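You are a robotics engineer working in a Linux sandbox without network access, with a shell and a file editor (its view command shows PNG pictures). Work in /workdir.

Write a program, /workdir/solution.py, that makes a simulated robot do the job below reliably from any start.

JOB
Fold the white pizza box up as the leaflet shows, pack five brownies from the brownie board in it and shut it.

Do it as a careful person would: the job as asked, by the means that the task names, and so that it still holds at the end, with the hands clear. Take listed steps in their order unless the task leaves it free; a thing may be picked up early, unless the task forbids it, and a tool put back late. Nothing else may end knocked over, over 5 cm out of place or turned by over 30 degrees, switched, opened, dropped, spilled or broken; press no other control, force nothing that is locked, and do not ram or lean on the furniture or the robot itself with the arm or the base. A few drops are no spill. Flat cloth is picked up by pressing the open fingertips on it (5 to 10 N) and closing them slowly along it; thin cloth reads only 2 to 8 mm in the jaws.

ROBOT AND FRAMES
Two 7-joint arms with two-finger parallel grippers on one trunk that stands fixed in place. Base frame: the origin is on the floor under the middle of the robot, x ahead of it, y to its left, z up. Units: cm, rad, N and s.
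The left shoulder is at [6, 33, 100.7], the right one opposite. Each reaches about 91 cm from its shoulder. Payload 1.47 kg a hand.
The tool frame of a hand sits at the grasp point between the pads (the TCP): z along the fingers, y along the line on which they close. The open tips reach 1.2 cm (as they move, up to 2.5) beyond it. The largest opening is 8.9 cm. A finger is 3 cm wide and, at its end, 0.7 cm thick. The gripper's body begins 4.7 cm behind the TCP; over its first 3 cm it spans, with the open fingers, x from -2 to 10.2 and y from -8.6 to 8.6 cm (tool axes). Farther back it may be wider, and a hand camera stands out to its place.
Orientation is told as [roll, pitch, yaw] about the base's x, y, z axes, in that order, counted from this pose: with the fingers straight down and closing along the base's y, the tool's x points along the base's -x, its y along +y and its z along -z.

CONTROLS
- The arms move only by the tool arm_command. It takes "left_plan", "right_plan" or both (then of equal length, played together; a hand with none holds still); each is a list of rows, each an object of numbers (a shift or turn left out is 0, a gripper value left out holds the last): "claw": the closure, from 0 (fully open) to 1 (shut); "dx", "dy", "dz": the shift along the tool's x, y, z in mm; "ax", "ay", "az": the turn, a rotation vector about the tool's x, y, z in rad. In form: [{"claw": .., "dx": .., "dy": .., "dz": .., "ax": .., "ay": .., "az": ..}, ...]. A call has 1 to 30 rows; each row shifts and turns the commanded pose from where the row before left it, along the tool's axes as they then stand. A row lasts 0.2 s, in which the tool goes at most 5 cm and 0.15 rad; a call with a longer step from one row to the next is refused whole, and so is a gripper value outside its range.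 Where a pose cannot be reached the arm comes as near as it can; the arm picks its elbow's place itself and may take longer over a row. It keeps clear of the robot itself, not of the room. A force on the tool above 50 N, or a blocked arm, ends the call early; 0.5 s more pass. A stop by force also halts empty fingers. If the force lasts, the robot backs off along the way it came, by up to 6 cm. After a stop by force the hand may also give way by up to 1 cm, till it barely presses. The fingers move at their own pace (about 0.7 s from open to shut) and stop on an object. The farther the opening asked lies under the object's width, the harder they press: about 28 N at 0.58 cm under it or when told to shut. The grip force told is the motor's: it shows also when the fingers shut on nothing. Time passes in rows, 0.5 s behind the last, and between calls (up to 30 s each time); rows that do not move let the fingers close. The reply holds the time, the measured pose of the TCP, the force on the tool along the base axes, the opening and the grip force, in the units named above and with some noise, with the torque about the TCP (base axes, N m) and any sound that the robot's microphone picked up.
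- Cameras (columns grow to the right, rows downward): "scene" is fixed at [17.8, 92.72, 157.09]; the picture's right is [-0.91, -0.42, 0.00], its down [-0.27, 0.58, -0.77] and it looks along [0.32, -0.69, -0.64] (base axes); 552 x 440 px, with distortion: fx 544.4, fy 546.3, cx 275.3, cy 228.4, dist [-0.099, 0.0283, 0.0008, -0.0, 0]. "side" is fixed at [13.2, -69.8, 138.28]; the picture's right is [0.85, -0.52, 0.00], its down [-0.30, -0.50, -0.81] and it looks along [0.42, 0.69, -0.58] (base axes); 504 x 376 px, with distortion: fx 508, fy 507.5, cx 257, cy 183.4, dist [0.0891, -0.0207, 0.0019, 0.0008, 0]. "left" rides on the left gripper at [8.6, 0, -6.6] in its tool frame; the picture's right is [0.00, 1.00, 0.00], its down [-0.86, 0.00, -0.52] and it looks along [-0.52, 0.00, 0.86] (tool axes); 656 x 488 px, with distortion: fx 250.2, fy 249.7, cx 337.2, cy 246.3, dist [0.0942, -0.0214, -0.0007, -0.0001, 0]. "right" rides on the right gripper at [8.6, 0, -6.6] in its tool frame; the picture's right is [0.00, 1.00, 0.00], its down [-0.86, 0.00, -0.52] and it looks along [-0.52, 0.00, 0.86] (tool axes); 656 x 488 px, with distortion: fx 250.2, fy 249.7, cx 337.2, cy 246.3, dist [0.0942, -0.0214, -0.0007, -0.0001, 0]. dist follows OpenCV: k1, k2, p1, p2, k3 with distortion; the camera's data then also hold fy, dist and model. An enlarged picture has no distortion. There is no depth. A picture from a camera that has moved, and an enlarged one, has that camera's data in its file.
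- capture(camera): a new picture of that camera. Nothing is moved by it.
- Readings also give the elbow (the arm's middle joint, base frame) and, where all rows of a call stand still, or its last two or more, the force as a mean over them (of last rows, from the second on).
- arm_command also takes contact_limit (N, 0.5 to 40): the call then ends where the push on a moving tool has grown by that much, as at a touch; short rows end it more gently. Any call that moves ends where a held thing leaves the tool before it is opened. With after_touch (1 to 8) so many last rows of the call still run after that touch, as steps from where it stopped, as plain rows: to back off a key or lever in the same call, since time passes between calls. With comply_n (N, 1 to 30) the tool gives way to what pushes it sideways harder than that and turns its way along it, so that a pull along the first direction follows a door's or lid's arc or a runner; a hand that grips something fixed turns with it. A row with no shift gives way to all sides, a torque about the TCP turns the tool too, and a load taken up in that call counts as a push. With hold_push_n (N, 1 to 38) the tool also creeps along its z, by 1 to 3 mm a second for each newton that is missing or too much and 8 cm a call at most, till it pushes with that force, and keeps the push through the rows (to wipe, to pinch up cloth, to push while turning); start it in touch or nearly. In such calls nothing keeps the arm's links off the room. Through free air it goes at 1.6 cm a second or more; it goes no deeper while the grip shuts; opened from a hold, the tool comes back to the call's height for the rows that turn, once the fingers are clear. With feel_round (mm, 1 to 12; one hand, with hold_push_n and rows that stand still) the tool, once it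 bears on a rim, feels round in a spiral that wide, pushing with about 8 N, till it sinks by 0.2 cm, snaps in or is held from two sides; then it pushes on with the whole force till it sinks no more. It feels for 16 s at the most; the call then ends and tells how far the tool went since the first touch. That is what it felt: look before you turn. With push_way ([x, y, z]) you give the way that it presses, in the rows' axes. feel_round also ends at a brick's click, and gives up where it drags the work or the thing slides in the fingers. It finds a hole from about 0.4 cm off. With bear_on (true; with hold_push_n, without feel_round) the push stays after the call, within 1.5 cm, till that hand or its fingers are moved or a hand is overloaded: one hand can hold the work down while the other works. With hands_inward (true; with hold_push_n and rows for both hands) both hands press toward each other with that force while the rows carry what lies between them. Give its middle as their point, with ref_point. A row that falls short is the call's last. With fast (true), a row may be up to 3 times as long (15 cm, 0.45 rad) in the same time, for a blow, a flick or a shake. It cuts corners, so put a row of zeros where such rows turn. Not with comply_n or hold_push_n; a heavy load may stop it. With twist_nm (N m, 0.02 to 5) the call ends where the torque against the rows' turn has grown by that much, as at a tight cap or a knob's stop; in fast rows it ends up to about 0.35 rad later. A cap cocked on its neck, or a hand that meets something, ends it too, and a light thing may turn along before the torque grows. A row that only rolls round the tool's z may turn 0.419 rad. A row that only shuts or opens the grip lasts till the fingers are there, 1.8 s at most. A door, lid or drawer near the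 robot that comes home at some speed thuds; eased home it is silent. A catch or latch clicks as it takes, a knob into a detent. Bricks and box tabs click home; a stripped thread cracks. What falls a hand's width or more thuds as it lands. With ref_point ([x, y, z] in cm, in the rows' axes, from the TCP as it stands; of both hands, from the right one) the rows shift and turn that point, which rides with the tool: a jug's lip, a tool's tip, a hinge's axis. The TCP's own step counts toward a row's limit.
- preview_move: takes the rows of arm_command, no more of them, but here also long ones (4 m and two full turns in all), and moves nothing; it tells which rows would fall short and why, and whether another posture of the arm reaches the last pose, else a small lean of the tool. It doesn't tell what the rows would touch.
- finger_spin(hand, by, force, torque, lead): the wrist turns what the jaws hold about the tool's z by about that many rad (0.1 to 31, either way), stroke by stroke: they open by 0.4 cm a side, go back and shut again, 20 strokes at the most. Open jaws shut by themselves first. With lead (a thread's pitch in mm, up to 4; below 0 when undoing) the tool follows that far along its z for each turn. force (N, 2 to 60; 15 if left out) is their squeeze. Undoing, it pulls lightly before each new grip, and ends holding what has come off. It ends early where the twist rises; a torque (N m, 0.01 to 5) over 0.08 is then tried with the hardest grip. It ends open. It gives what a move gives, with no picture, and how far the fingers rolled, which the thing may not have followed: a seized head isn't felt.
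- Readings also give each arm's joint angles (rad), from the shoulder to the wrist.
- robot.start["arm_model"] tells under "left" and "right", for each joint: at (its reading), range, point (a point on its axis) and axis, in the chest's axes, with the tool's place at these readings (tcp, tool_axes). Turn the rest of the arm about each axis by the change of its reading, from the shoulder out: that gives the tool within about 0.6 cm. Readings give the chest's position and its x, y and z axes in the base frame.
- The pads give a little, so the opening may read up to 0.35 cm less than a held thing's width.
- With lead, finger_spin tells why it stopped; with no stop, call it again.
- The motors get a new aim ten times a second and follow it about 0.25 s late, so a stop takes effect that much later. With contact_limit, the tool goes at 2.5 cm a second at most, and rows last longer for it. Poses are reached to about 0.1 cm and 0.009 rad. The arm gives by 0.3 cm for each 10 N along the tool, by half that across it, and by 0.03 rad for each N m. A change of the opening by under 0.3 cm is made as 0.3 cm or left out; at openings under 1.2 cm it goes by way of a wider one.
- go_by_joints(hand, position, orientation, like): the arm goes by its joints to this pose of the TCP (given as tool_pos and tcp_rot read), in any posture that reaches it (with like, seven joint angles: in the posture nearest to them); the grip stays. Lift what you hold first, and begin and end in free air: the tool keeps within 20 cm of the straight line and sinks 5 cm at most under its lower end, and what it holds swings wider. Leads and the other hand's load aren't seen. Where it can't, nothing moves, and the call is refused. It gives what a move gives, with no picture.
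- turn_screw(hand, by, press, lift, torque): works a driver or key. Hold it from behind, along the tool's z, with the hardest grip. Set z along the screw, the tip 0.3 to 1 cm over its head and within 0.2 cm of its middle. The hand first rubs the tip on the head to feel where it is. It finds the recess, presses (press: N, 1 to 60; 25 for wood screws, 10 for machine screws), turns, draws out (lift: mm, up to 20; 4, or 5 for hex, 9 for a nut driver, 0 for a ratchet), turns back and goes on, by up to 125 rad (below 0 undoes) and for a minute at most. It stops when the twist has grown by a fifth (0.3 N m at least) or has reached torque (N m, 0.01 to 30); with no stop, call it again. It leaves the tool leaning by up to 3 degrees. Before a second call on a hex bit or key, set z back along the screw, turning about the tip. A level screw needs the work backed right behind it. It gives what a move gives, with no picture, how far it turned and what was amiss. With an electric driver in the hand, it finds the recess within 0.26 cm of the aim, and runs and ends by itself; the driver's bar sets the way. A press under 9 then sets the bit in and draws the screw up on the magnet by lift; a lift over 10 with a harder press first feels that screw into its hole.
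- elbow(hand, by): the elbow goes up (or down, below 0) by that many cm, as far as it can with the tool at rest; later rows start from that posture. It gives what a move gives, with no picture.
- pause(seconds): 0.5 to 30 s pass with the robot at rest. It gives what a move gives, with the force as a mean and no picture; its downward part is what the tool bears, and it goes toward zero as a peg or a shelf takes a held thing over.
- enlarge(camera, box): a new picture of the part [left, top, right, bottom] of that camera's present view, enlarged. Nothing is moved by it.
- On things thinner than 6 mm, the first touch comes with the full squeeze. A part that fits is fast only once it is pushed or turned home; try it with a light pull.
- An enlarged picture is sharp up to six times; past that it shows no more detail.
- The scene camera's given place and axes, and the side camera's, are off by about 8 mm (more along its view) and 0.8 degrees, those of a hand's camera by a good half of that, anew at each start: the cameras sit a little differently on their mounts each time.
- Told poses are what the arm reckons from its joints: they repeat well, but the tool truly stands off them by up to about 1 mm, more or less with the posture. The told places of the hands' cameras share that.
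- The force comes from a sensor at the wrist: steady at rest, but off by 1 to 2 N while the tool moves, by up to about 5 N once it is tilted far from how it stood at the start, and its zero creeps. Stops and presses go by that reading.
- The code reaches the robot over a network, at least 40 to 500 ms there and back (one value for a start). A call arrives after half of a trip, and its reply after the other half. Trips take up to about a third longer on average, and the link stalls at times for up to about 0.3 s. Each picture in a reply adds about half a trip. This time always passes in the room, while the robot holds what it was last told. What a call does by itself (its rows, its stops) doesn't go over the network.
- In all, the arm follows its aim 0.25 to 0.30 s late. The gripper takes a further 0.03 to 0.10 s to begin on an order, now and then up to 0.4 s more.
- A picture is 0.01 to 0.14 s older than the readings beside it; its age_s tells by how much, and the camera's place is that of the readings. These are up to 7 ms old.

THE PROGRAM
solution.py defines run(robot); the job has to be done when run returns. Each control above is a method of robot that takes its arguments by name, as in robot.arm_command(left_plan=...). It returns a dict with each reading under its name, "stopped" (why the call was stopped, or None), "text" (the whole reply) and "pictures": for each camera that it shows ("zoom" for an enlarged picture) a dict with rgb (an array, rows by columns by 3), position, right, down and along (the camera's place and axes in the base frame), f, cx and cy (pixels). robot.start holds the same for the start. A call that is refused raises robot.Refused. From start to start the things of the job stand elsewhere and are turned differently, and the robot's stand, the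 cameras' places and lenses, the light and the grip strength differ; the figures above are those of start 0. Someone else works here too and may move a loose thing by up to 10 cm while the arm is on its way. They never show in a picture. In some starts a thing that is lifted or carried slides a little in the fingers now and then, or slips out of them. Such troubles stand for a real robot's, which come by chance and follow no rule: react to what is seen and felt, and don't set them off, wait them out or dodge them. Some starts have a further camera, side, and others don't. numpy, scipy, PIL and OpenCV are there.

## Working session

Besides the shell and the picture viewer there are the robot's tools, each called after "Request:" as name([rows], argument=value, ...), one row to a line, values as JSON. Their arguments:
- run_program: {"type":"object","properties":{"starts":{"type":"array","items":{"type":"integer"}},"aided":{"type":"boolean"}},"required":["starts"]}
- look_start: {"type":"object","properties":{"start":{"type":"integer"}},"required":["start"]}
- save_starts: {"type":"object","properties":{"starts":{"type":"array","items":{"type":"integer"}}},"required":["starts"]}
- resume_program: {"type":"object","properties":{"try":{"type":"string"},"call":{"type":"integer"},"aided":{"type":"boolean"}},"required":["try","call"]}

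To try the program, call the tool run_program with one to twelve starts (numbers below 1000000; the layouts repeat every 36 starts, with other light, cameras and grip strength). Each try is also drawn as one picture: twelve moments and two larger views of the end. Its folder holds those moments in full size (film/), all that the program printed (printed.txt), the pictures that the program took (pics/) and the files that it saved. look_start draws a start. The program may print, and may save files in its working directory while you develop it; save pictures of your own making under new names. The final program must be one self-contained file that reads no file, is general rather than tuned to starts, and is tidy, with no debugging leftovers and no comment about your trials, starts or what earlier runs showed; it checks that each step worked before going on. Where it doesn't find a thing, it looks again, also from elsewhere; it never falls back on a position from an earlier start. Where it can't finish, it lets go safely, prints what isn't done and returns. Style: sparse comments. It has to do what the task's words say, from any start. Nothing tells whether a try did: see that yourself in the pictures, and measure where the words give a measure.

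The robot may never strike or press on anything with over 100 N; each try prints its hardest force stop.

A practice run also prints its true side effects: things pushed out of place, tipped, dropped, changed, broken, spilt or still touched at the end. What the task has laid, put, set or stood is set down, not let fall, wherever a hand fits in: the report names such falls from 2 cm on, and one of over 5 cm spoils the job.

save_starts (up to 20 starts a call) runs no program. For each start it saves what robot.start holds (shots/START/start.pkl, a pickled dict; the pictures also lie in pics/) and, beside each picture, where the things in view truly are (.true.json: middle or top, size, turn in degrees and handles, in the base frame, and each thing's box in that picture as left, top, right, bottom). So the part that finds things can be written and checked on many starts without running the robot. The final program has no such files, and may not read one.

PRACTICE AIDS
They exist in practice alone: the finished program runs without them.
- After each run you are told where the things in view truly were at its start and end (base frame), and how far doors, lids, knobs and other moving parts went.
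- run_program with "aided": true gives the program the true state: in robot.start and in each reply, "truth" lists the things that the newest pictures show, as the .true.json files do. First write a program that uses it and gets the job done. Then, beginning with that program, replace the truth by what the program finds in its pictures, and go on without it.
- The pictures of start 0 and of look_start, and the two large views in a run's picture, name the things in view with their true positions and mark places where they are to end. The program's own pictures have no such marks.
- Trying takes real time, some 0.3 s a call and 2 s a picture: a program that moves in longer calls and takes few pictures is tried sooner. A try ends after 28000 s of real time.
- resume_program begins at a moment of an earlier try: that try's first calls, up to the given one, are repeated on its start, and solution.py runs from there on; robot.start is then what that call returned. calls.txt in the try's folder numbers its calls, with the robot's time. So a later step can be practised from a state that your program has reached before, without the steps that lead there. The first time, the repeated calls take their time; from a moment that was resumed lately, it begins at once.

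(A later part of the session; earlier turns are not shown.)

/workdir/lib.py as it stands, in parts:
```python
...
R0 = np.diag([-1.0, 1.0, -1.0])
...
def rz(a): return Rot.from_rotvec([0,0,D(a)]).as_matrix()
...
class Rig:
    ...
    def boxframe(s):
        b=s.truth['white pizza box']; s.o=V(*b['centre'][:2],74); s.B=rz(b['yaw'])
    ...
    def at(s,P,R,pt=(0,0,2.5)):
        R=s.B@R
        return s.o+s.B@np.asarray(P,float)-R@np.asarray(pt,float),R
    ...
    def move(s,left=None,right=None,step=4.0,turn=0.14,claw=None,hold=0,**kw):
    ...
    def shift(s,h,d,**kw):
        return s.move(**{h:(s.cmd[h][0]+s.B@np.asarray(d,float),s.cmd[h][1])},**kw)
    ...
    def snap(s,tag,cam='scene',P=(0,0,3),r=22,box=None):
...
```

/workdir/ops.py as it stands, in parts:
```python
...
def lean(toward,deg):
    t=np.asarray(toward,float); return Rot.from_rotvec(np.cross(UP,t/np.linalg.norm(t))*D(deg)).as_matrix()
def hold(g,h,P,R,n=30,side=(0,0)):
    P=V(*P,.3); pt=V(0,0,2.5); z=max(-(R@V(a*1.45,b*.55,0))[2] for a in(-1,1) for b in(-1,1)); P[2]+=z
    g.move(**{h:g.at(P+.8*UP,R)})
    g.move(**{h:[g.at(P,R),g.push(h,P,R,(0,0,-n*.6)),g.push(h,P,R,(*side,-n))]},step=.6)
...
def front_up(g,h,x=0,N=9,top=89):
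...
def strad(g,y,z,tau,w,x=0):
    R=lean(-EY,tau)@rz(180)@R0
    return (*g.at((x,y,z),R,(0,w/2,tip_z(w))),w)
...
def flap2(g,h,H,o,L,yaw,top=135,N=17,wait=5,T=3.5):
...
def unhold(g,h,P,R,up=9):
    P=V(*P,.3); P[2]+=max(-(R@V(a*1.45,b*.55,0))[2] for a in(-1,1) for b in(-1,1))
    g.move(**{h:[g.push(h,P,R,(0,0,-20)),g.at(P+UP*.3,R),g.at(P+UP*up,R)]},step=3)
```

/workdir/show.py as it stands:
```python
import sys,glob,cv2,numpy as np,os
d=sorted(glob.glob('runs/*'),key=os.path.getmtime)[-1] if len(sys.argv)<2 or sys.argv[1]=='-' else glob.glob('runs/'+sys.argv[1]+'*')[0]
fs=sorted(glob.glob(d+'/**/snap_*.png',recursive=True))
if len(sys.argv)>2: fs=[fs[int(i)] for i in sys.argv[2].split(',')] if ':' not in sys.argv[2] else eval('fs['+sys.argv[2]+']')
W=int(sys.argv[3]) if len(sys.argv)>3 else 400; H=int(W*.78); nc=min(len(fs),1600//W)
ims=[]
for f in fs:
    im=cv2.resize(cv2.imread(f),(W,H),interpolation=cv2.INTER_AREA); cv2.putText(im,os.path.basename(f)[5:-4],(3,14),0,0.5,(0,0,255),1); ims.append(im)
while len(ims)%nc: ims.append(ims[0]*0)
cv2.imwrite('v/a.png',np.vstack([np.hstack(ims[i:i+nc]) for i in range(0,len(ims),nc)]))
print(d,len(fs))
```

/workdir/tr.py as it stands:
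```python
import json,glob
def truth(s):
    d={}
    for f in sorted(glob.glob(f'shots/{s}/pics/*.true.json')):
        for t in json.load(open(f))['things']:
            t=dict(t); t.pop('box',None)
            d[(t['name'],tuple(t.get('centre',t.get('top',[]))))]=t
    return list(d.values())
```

View /workdir/start0/pics/000_scene.png

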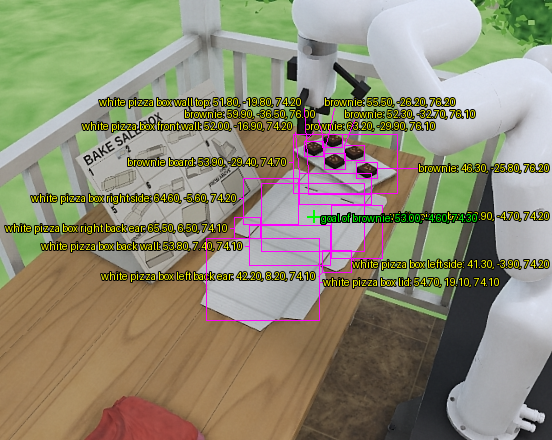

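```bash
cd /workdir && for r in 028 029; do d=$(ls -d runs/${r}*); echo "=== $d"; awk '/^def run\(robot\)/{p=1} p' $d/solution.py; done; grep -n "^\[4[0-9]\]" runs/022*/log.txt runs/022*/*/log.txt 2>/dev/null | cut -c1-260 | head -12; python3 - <<'E'
from tr import truth
for t in truth(24): print({k:v for k,v in t.items() if k in('name','centre','top','size','yaw','now')})
print([sum(t['name']=='brownie' for t in truth(s)) for s in range(36)])
E
```

```text
=== runs/028_start24
def run(robot):
    np.set_printoptions(suppress=True,linewidth=200)
    g=Rig(robot); g.snap('s'); g.boxframe()
    g.shift('left',(0,0,8))
    LH=lean((0,1,0),40)@rz(0)@R0
    g.move(left=(*g.at((0,-11.8,9),LH),0))
    hold(g,'left',(0,-11.8),LH,33,(0,-6))
    flap_up(g,'right',(0,-15.43),(0,-1),4.97,90,top=128,wait=2)
    g.snap('iw',P=(0,-12,3),r=16)
    g.shift('left',(0,1,7))
    LH=lean((0,1,0),30)@rz(0)@R0
    g.move(left=(*g.at((0,-1,7),LH),0))
    hold(g,'left',(0,-1),LH,28,(0,-3))
    front_up(g,'right')
    g.snap('fw',P=(0,-12,3),r=16)
=== runs/029_start24
def run(robot):
    np.set_printoptions(suppress=True,linewidth=200)
    g=Rig(robot)
    front_up(g,'right')
    g.snap('fw',P=(0,-12,3),r=16)
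runs/022_start24/log.txt:18:[40] t=84.2 r: tip [  5.66 -10.75   9.26] err [-0.08 -0.05 -0.1 ] 0.1 F [ 0.3  0.4 -0.8] w 0.0 
runs/022_start24/log.txt:19:[41] t=85.8 l: tip [9.27 6.15 2.94] err [-0.12  0.16  0.  ] 0.1 F [ 1.8 -0.1 -1.5] w 4.0 
runs/022_start24/log.txt:20:[42] t=86.9 l: tip [9.18 6.18 9.81] err [-0.21  0.18 -0.13] 0.2 F [ 1.7 -0.5 -2.2] w 4.0 
runs/022_start24/log.txt:21:[43] SNAP ear {'right front ear': 80.7, 'right back ear': -1.1, 'right side': 78.5, 'left front ear': 84.4} [([51.8, 9.4, 74.2], 0.0, 0)]
runs/022_start24/log.txt:22:[44] t=90.4 l: tip [-0.12  7.1   9.99] err [-0.13  0.1  -0.02] 0.2 F [ 1.4  0.1 -1.1] w 0.0 r: tip [ -0.08 -20.05   9.88] err [-0.08 -0.05 -0.12] 0.1 F [ 0.2  0.5 -0.5] w 0.0 
runs/022_start24/log.txt:23:[45] t=91.9 l: tip [-0.18  7.12  1.29] err [-0.18  0.12 -0.09] 0.0 F [ 1.6  0.1 -1.1] w 0.0 
runs/022_start24/log.txt:24:[46] t=93.7 l: tip [-0.12  7.22  0.3 ] err [0.45 0.05 1.14] 1.2 F [ 3.3  0.6 21.3] w 0.0 
runs/022_start24/log.txt:25:[47] t=95.2 r: tip [ -0.14 -22.66   0.62] err [-0.14 -0.06 -0.08] 0.1 F [ 0.1  0.2 -0.3] w 0.0 
runs/022_start24/log.txt:26:[48] t=96.8 r: tip [ -0.17 -21.89  -0.05] err [-0.02 -0.75 -0.08] 0.9 F [ 0.  -9.9  2.6] w 0.0 
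runs/022_start24/log.txt:28:[49] t=98.9 r: tip [ -0.14 -11.17   9.58] err [-0.12 -0.03 -0.11] 0.3 F [ 0.1  0.2 -0.4] w 0.0 
{'name': 'white pizza box', 'centre': [52.1, 10.0, 74.1], 'size': [18.3, 19.3, 0.3], 'yaw': 0.0}
{'name': 'brownie', 'centre': [64.8, -31.1, 75.9], 'size': [4.0, 4.0, 1.8], 'yaw': 97.0}
{'name': 'white pizza box inside', 'top': [52.1, 10.1, 74.3], 'size': [15.6, 15.6], 'yaw': 0.0}
{'name': 'brownie', 'centre': [63.6, -23.8, 75.9], 'size': [4.0, 4.0, 1.8], 'yaw': 105.0}
{'name': 'brownie', 'centre': [56.5, -32.5, 75.9], 'size': [4.0, 4.0, 1.8], 'yaw': 96.0}
{'name': 'brownie', 'centre': [47.5, -30.3, 75.9], 'size': [4.0, 4.0, 1.8], 'yaw': 100.0}
{'name': 'brownie', 'centre': [55.2, -25.2, 75.9], 'size': [4.0, 4.0, 1.8], 'yaw': 102.0}
{'name': 'white pizza box left side', 'centre': [40.4, 9.9, 74.1], 'now': 0.0}
{'name': 'white pizza box left back ear', 'centre': [40.4, 22.1, 74.1], 'now': 0.0}
{'name': 'white pizza box left front ear', 'centre': [40.5, -2.3, 74.1], 'now': -0.0}
{'name': 'white pizza box back wall', 'centre': [52.1, 22.2, 74.1], 'now': -0.0}
{'name': 'white pizza box front wall', 'centre': [52.2, -2.3, 74.1], 'now': -0.0}
{'name': 'white pizza box wall top', 'centre': [52.2, -5.1, 74.1], 'now': -0.0}
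{'name': 'white pizza box right side', 'centre': [63.8, 10.0, 74.1], 'now': 0.0}
{'name': 'white pizza box inner wall', 'centre': [52.2, -8.0, 74.1], 'now': 0.0}
{'name': 'white pizza box right back ear', 'centre': [63.8, 22.2, 74.1], 'now': 0.0}
[5, 5, 5, 5, 5, 5, 5, 5, 5, 5, 5, 5, 5, 5, 5, 5, 5, 5, 5, 5, 5, 5, 5, 5, 5, 5, 5, 5, 5, 5, 5, 5, 5, 5, 5, 5]
```

```bash
cd /workdir && ls runs/022*/ && cat > e.py <<'E'
def run(robot):
    np.set_printoptions(suppress=True,linewidth=200)
    g=Rig(robot); g.snap('s',P=(0,-10,3),r=16); g.boxframe()
    LH=lean((0,1,0),40)@rz(0)@R0
    g.move(left=(*g.at((0,-11.8,9),LH),0))
    hold(g,'left',(0,-11.8),LH,29,(0,-6))
    flap2(g,'right',(0,-14.78),(0,-1),5.62,90,top=130,wait=4)
    g.snap('wt',P=(0,-12,3),r=16)
    unhold(g,'left',(0,-11.8),LH,2); g.shift('left',(0,3,6))
    LH=lean((0,1,0),30)@rz(0)@R0
    g.move(left=(*g.at((0,4,8),LH),0))
    hold(g,'left',(0,4),LH,28,(0,-3))
    front_up(g,'right')
    g.snap('fw',P=(0,-12,3),r=16)
    S=lambda *a: strad(g,*a); Y=-9.85; h='right'
    g.move(right=[S(-17,12,35,8.9),S(-16,3,35,8.9)])
    g.snap('s0',P=(0,-10,5),r=14)
    g.move(right=[S(-13.5,3,35,8.9),S(-11.5,3.6,35,8.9),S(Y,4.2,35,8.9)],step=1.5)
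    g.snap('up',P=(0,-10,5),r=14)
    for a in ((4.2,35,5.8),(4.2,20,5),(4,0,4.4),(3.4,0,4),(2.9,0,3.6),(2.4,0,3.1),(2,0,2.7),(1.7,0,2.2),(1.5,0,1.8),(1.4,0,1.3)):
        if g.move(right=S(Y,*a),step=1.5,hold=1): break
        if a[0] in(4,2.4): g.snap('roll',P=(0,-10,5),r=14)
    p,R,_=S(Y,1.4,0,.95)
    g.move(right=(p,R,0),hold=3)
    g.snap('pinch',P=(0,-10,5),r=14)
    g.move(right=(p,R,3),hold=3); g.shift(h,(0,0,8))
    g.snap('end',P=(0,-10,5),r=14)
E
./B 022 44
```

```text
calls.txt
data.pkl
film
film.png
log.txt
pics
printed.txt
snap_028_earheld.png
snap_033_ear.png
snap_038_earheld.png
snap_043_ear.png
snap_050_f90.png
snap_052_roll.png
snap_054_roll.png
snap_056_roll.png
snap_058_roll.png
snap_060_roll.png
snap_062_roll.png
snap_064_roll.png
snap_066_roll.png
snap_068_end.png
solution.py
state.pkl
Tue Dec 29 04:02:22 2026
```

Request:
resume_program(try="022_start24", call=44, aided=true)

```text
start 24: the program ran to its end; ended at 162 s after 51 calls; force stops 0; side effects: sale box is still touched; picture: runs/053_start24/film.png
truly, at the start (base frame, cm): white pizza box middle [52.1, 10.0, 74.1], turned 0.0 degrees; brownie middle [64.8, -31.1, 75.9], turned 97.0 degrees; white pizza box inside top [52.1, 10.1, 74.3], turned 0.0 degrees; brownie middle [63.6, -23.8, 75.9], turned 105.0 degrees; brownie middle [56.5, -32.5, 75.9], turned 96.0 degrees; brownie middle [47.5, -30.3, 75.9], turned 100.0 degrees; brownie middle [55.2, -25.2, 75.9], turned 102.0 degrees; white pizza box left side middle [40.4, 9.9, 74.1], turned to 0.0 degrees (shut 90.0, open 0.0); white pizza box left back ear middle [40.4, 22.1, 74.1], turned to 0.0 degrees (shut 90.0, open 0.0); white pizza box left front ear middle [40.5, -2.3, 74.1], turned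 to -0.0 degrees (shut 90.0, open 0.0); white pizza box back wall middle [52.1, 22.2, 74.1], turned to -0.0 degrees (shut 90.0, open 0.0); white pizza box front wall middle [52.2, -2.3, 74.1], turned to -0.0 degrees (shut 90.0, open 0.0); white pizza box wall top middle [52.2, -5.1, 74.1], turned to -0.0 degrees (shut 90.0, open 0.0); white pizza box right side middle [63.8, 10.0, 74.1], turned to 0.0 degrees (shut 90.0, open 0.0); white pizza box inner wall middle [52.2, -8.0, 74.1], turned to 0.0 degrees (shut 90.0, open 0.0); white pizza box right back ear middle [63.8, 22.2, 74.1], turned to 0.0 degrees (shut 90.0, open 0.0)
truly, at the end (base frame, cm): white pizza box middle [51.6, 8.5, 74.1], turned 0.0 degrees; brownie middle [64.8, -31.1, 75.9], turned 97.0 degrees; white pizza box inside top [51.6, 8.7, 74.3], turned 0.0 degrees; brownie middle [63.6, -23.8, 75.9], turned 105.0 degrees; brownie middle [56.5, -32.5, 75.9], turned 96.0 degrees; brownie middle [47.5, -30.3, 75.9], turned 100.0 degrees; brownie middle [55.2, -25.2, 75.9], turned 102.0 degrees; white pizza box inner wall middle [51.5, -3.1, 80.6], turned to 75.4 degrees (shut 90.0, open 0.0); white pizza box back wall middle [51.6, 20.8, 74.2], turned to 0.8 degrees (shut 90.0, open 0.0); white pizza box wall top middle [51.5, -4.6, 78.4], turned to 4.4 degrees (shut 90.0, open 0.0); white pizza box front wall middle [51.5, -2.8, 76.1], turned to 50.7 degrees (shut 90.0, open 0.0); white pizza box right front ear middle [58.3, -1.3, 77.2], turned to 80.7 degrees (shut 90.0, open 0.0); white pizza box left front ear middle [44.7, -1.0, 77.2], turned to 84.5 degrees (shut 90.0, open 0.0); white pizza box left side middle [41.9, 8.6, 76.7], turned to 78.1 degrees (shut 90.0, open 0.0); white pizza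 box left back ear middle [42.0, 20.7, 76.7], turned to 0.7 degrees (shut 90.0, open 0.0); white pizza box right side middle [61.2, 8.5, 76.7], turned to 78.4 degrees (shut 90.0, open 0.0)
truly, parts that move: white pizza box left side turns from 90 (shut) to 0 (open) degrees: 0 at the start, 0 to 134.3 on the way, 78.1 at the end; white pizza box left back ear turns from 90 (shut) to 0 (open) degrees: 0 at the start, -0.3 to 1 on the way, 0.7 at the end; white pizza box left front ear turns from 90 (shut) to 0 (open) degrees: -0 at the start, -0.4 to 146.6 on the way, 84.5 at the end; white pizza box back wall turns from 90 (shut) to 0 (open) degrees: -0 at the start, -0.1 to 0.8 on the way, 0.8 at the end; white pizza box front wall turns from 90 (shut) to 0 (open) degrees: -0 at the start, -0 to 92.7 on the way, 50.7 at the end; white pizza box wall top turns from 90 (shut) to 0 (open) degrees: -0 at the start, -0 to 16.6 on the way, 4.4 at the end; white pizza box right side turns from 90 (shut) to 0 (open) degrees: 0 at the start, 0 to 135.2 on the way, 78.4 at the end; white pizza box inner wall turns from 90 (shut) to 0 (open) degrees: 0 at the start, 0 to 127.9 on the way, 75.4 at the end
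```

```bash
cd /workdir && ./L | cut -c1-230; python3 show.py
```

```text
[46] SNAP s lbe=1 lfe=84 ls=78 rbe=-1 rfe=81 [([51.8, 9.4, 74.2], 0.0, 0)]
[47] t=93.3 l: tip [ -0.1  -11.59   9.  ] F [ 1.8 -0.4 -1.5] w 0.0  lfe=84 ls=78 rfe=81 rs=78
[48] t=95.1 l: tip [ -0.15 -11.61   1.43] F [ 1.9  0.  -1.3] w 0.0  lfe=84 ls=78 rfe=81 rs=78
[49] t=97.2 l: tip [ -0.15 -11.62   0.47] F [ 1.1  5.6 27.7] w 0.0  lfe=84 ls=78 rfe=81 rs=78
[50] t=98.9 r: tip [ -0.22 -22.67   0.62] F [ 0.2  0.2 -0.3] w 0.0 (l F [ 1.  6. 28.])  lfe=84 ls=78 rfe=81 rs=78
[51] t=100.9 r: tip [ -0.17 -21.92  -0.08] F [ -0.1 -17.    2.8] w 0.0 (l F [ 1.  6. 28.])  lfe=84 ls=78 rfe=81 rs=78
  edge [ -0.17 -20.47  -0.09] [ -0.3 -17.2   3.1]
[52] t=102.6 r: tip [ -0.17 -20.79   3.24] F [  0.1 -14.5   6.3] w 0.0 (l F [ 1.  6. 28.])  iw=23 lfe=84 ls=78 rfe=81 rs=78 wt=17
[53] t=103.7 r: tip [ -0.08 -22.85   0.21] F [ 0.1  0.2 -0.6] w 0.0 (l F [ 1.  6. 28.])  iw=6 lfe=84 ls=78 rfe=81 rs=78 wt=1
[54] t=106.5 r: tip [ -0.12 -13.45   3.5 ] F [ 0.3 -2.3  0.5] w 0.0 (l F [ 1.  6. 28.])  iw=124 lbe=1 lfe=84 ls=78 rfe=81 rs=78 wt=16
[55] wait [ 0.9  5.6 27.6] [ 1.  -1.6  0.7]
[56] t=113.3 r: tip [ -0.14 -22.48   9.1 ] F [ 0.1  0.2 -0.5] w 0.0 (l F [ 1.  6. 28.])  iw=72 lfe=84 ls=78 rfe=81 rs=78 wt=5
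[57] SNAP wt iw=72 lfe=84 ls=78 rfe=81 rs=78 wt=5 [([51.8, 9.3, 74.2], 0.0, 0)]
[58] t=114.8 l: tip [ -0.17 -11.65   2.57] F [ 1.8  0.2 -1.7] w 0.0  iw=72 lfe=84 ls=78 rfe=81 rs=78 wt=5
[59] t=115.9 l: tip [-0.18 -8.58  8.61] F [ 1.8  0.2 -1.5] w 0.0  iw=72 lfe=84 ls=78 rfe=81 rs=78 wt=5
[60] t=118.2 l: tip [-0.15  4.14  7.95] F [ 1.3 -0.1 -1.1] w 0.0  iw=72 lbe=1 ls=78 rbe=-1 rfe=81 rs=78 wt=5
[61] t=120.1 l: tip [-0.13  4.16  1.36] F [ 1.4 -0.1 -1.2] w 0.0  iw=72 lbe=1 lfe=84 ls=78 rbe=-1 rs=78 wt=5
[62] t=121.9 l: tip [-0.15  4.18  0.28] F [ 1.3  3.7 26.4] w 0.0  iw=72 lbe=1 lfe=84 ls=78 rbe=-1 rs=78 wt=5
[63] t=123.2 r: tip [ -0.11 -20.09   0.38] F [-0.1  0.5 -0.1] w 0.0 (l F [ 2.  4. 27.])  iw=72 lbe=1 ls=78 rbe=-1 rfe=81 rs=78 wt=5
[64] t=124.4 r: tip [ -0.07 -17.11   0.26] F [ -0.2 -10.    1. ] w 0.0 (l F [ 1.  4. 26.])  iw=86 lbe=1 lfe=84 ls=78 rfe=81 rs=78 wt=6
[65] t=125.7 r: tip [ -0.06 -16.25   3.06] F [ -1.8 -11.3   3. ] w 0.0 (l F [ 2.  4. 26.])  fw=29 iw=82 lbe=1 lfe=84 ls=78 rfe=81 rs=78 wt=6
[66] t=126.6 r: tip [ -0.05 -15.74   3.76] F [ -4.4 -14.6   8.1] w 0.0 (l F [ 2.  4. 26.])  fw=37 iw=81 lbe=1 lfe=84 ls=78 rfe=81 rs=78 wt=6
[67] t=127.4 r: tip [  0.04 -14.77   4.65] F [ -7.  -16.9  16.8] w 0.0 (l F [ 2.  5. 26.])  fw=49 iw=82 lbe=1 lfe=84 ls=78 rfe=81 rs=78 wt=9
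[68] t=128.3 r: tip [  0.07 -13.57   5.33] F [ -9.1 -14.1  24.9] w 0.0 (l F [ 2.  5. 26.])  fw=62 iw=91 lbe=1 lfe=84 ls=78 rfe=82 rs=78 wt=11
[69] t=129.1 r: tip [  0.06 -12.5    5.73] F [-9.3 -9.8 28.2] w 0.0 (l F [ 2.  5. 26.])  fw=73 iw=90 lbe=1 lfe=95 ls=78 rfe=96 rs=78 wt=11
[70] t=130.0 r: tip [  0.06 -11.48   5.89] F [-5.7 -4.3 24.7] w 0.0 (l F [ 2.  5. 26.])  fw=83 iw=86 lbe=1 lfe=106 ls=78 rfe=106 rs=78 wt=11
[71] t=130.9 r: tip [  0.05 -10.56   5.9 ] F [-4.1 -0.7 21.8] w 0.0 (l F [ 2.  5. 26.])  fw=93 iw=82 lbe=1 lfe=114 ls=79 rfe=114 rs=79 wt=10
[72] wait [ 2.   4.9 26.3] [-3.9 -0.6 21.9]
[73] t=136.1 r: tip [ -0.1  -17.14  10.02] F [ 0.2  0.6 -0.2] w 0.0 (l F [ 2.  5. 28.])  fw=44 iw=72 lbe=1 lfe=84 ls=78 rbe=-1 rs=78 wt=5
[74] SNAP fw fw=44 iw=72 lbe=1 lfe=84 ls=78 rbe=-1 rs=78 wt=5 [([51.9, 9.5, 74.1], 0.0, 0)]
[75] t=140.1 r: tip [ -0.13 -11.62   4.42] F [ 0.1 -0.4  0.1] w 8.9 (l F [ 2.  4. 27.])  fw=44 iw=72 lbe=1 lfe=84 ls=78 rfe=81 rs=78 wt=5
[76] SNAP s0 fw=44 iw=72 lbe=1 lfe=84 ls=78 rfe=81 rs=78 wt=5 [([51.9, 9.5, 74.1], 0.0, 0)]
[77] t=142.2 r: tip [-0.09 -5.54  5.52] F [-0.1 -2.2 -1.1] w 8.9 (l F [ 2.  5. 27.])  fw=86 iw=72 lbe=1 lfe=88 ls=78 rfe=88 rs=77 wt=5
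[78] SNAP up fw=86 iw=72 lbe=1 lfe=88 ls=78 rfe=88 rs=77 wt=5 [([51.9, 9.5, 74.1], 0.0, 0)]
[79] t=143.6 r: tip [-0.14 -7.42  5.49] F [-0.4 -2.9 -1.2] w 5.82 (l F [ 2.  5. 28.])  fw=85 iw=71 lbe=1 lfe=88 ls=78 rfe=88 rs=77 wt=4
[80] t=144.8 r: tip [-0.09 -7.49  4.88] F [ 0.1 -0.8  1.2] w 5.31 (l F [ 2.  4. 27.])  fw=85 iw=88 lbe=1 lfe=88 ls=78 rfe=89 rs=77 wt=3
[81] t=146.9 r: tip [-0.08 -7.55  4.21] F [-0.6  0.9  5.9] w 4.99 (l F [ 2.  4. 27.])  fw=87 iw=94 lbe=1 lfe=90 ls=79 rfe=91 rs=79 wt=3
[82] SNAP roll fw=87 iw=94 lbe=1 lfe=90 ls=79 rfe=91 rs=79 wt=3 [([51.9, 9.5, 74.1], 0.0, 0)]
[83] t=148.1 r: tip [-0.08 -7.66  4.17] F [-3.6 -1.  14.6] w 4.99 (l F [ 3.  4. 27.])  fw=86 iw=95 lbe=1 lfe=89 ls=79 rfe=90 rs=79 wt=3
[84] t=149.2 r: tip [-0.04 -7.63  3.96] F [-4.7  0.7 17.5] w 4.99 (l F [ 3.  4. 26.])  fw=86 iw=98 lbe=1 lfe=89 ls=80 rfe=90 rs=80 wt=3
[85] t=150.2 r: tip [-0.04 -7.64  3.63] F [-3.7  3.7 18.3] w 4.93 (l F [ 3.  4. 26.])  fw=86 iw=101 lbe=1 lfe=89 ls=80 rfe=90 rs=80 wt=3
[86] SNAP roll fw=86 iw=101 lbe=1 lfe=89 ls=80 rfe=90 rs=80 wt=3 [([51.9, 9.5, 74.1], 0.0, 0)]
[87] t=151.5 r: tip [-0.04 -7.61  3.17] F [-1.1  8.  14.5] w 4.8 (l F [ 3.  4. 27.])  fw=87 iw=106 lbe=1 lfe=89 ls=81 rfe=89 rs=82 wt=2
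[88] t=153.1 r: tip [-0.05 -7.72  2.51] F [ 0.9 13.1  7.1] w 4.61 (l F [ 3.  2. 26.])  fw=88 iw=113 lbe=1 lfe=89 ls=83 rfe=89 rs=83 wt=4
[89] t=154.1 r: tip [-0.1  -7.95  2.15] F [ 2.1 14.3  3.8] w 4.42 (l F [ 3. -1. 26.])  fw=88 iw=117 lbe=1 lfe=89 ls=84 rfe=89 rs=84 wt=4
[90] t=155.4 r: tip [-0.22 -8.38  1.58] F [ 3.  14.5 -0.1] w 4.03 (l F [ 2. -4. 26.])  fw=89 iw=122 lbe=1 lfe=90 ls=85 rfe=90 rs=85 wt=6
[91] t=156.9 r: tip [-0.33 -8.68  1.23] F [ 2.4 14.8 -0.6] w 3.84 (l F [ 2. -6. 25.])  fw=90 iw=126 lbe=1 lfe=90 ls=85 rfe=90 rs=85 wt=8
[92] SNAP pinch fw=90 iw=126 lbe=1 lfe=90 ls=85 rfe=90 rs=85 wt=8 [([51.6, 8.6, 74.1], 0.0, 0)]
[93] t=159.8 r: tip [-0.34 -8.76  1.14] F [ 1.8  2.1 -0.1] w 3.78 (l F [ 2. -6. 25.])  fw=90 iw=128 lbe=1 lfe=90 ls=86 rfe=90 rs=86 wt=8
[94] t=161.5 r: tip [-0.09 -9.39  9.33] F [ 0.1  0.4 -0.1] w 3.07 stopped in row 2 (right hand): the held thing left the tool; the commanded pose is now the measured one bw=1 fw=51 iw=75 lbe=1 lfe=84 ls=78 rfe=81 rs=78 wt=4
[95] SNAP end bw=1 fw=51 iw=75 lbe=1 lfe=84 ls=78 rfe=81 rs=78 wt=4 [([51.6, 8.5, 74.1], 0.0, 0)]
runs/053_start24 9
```

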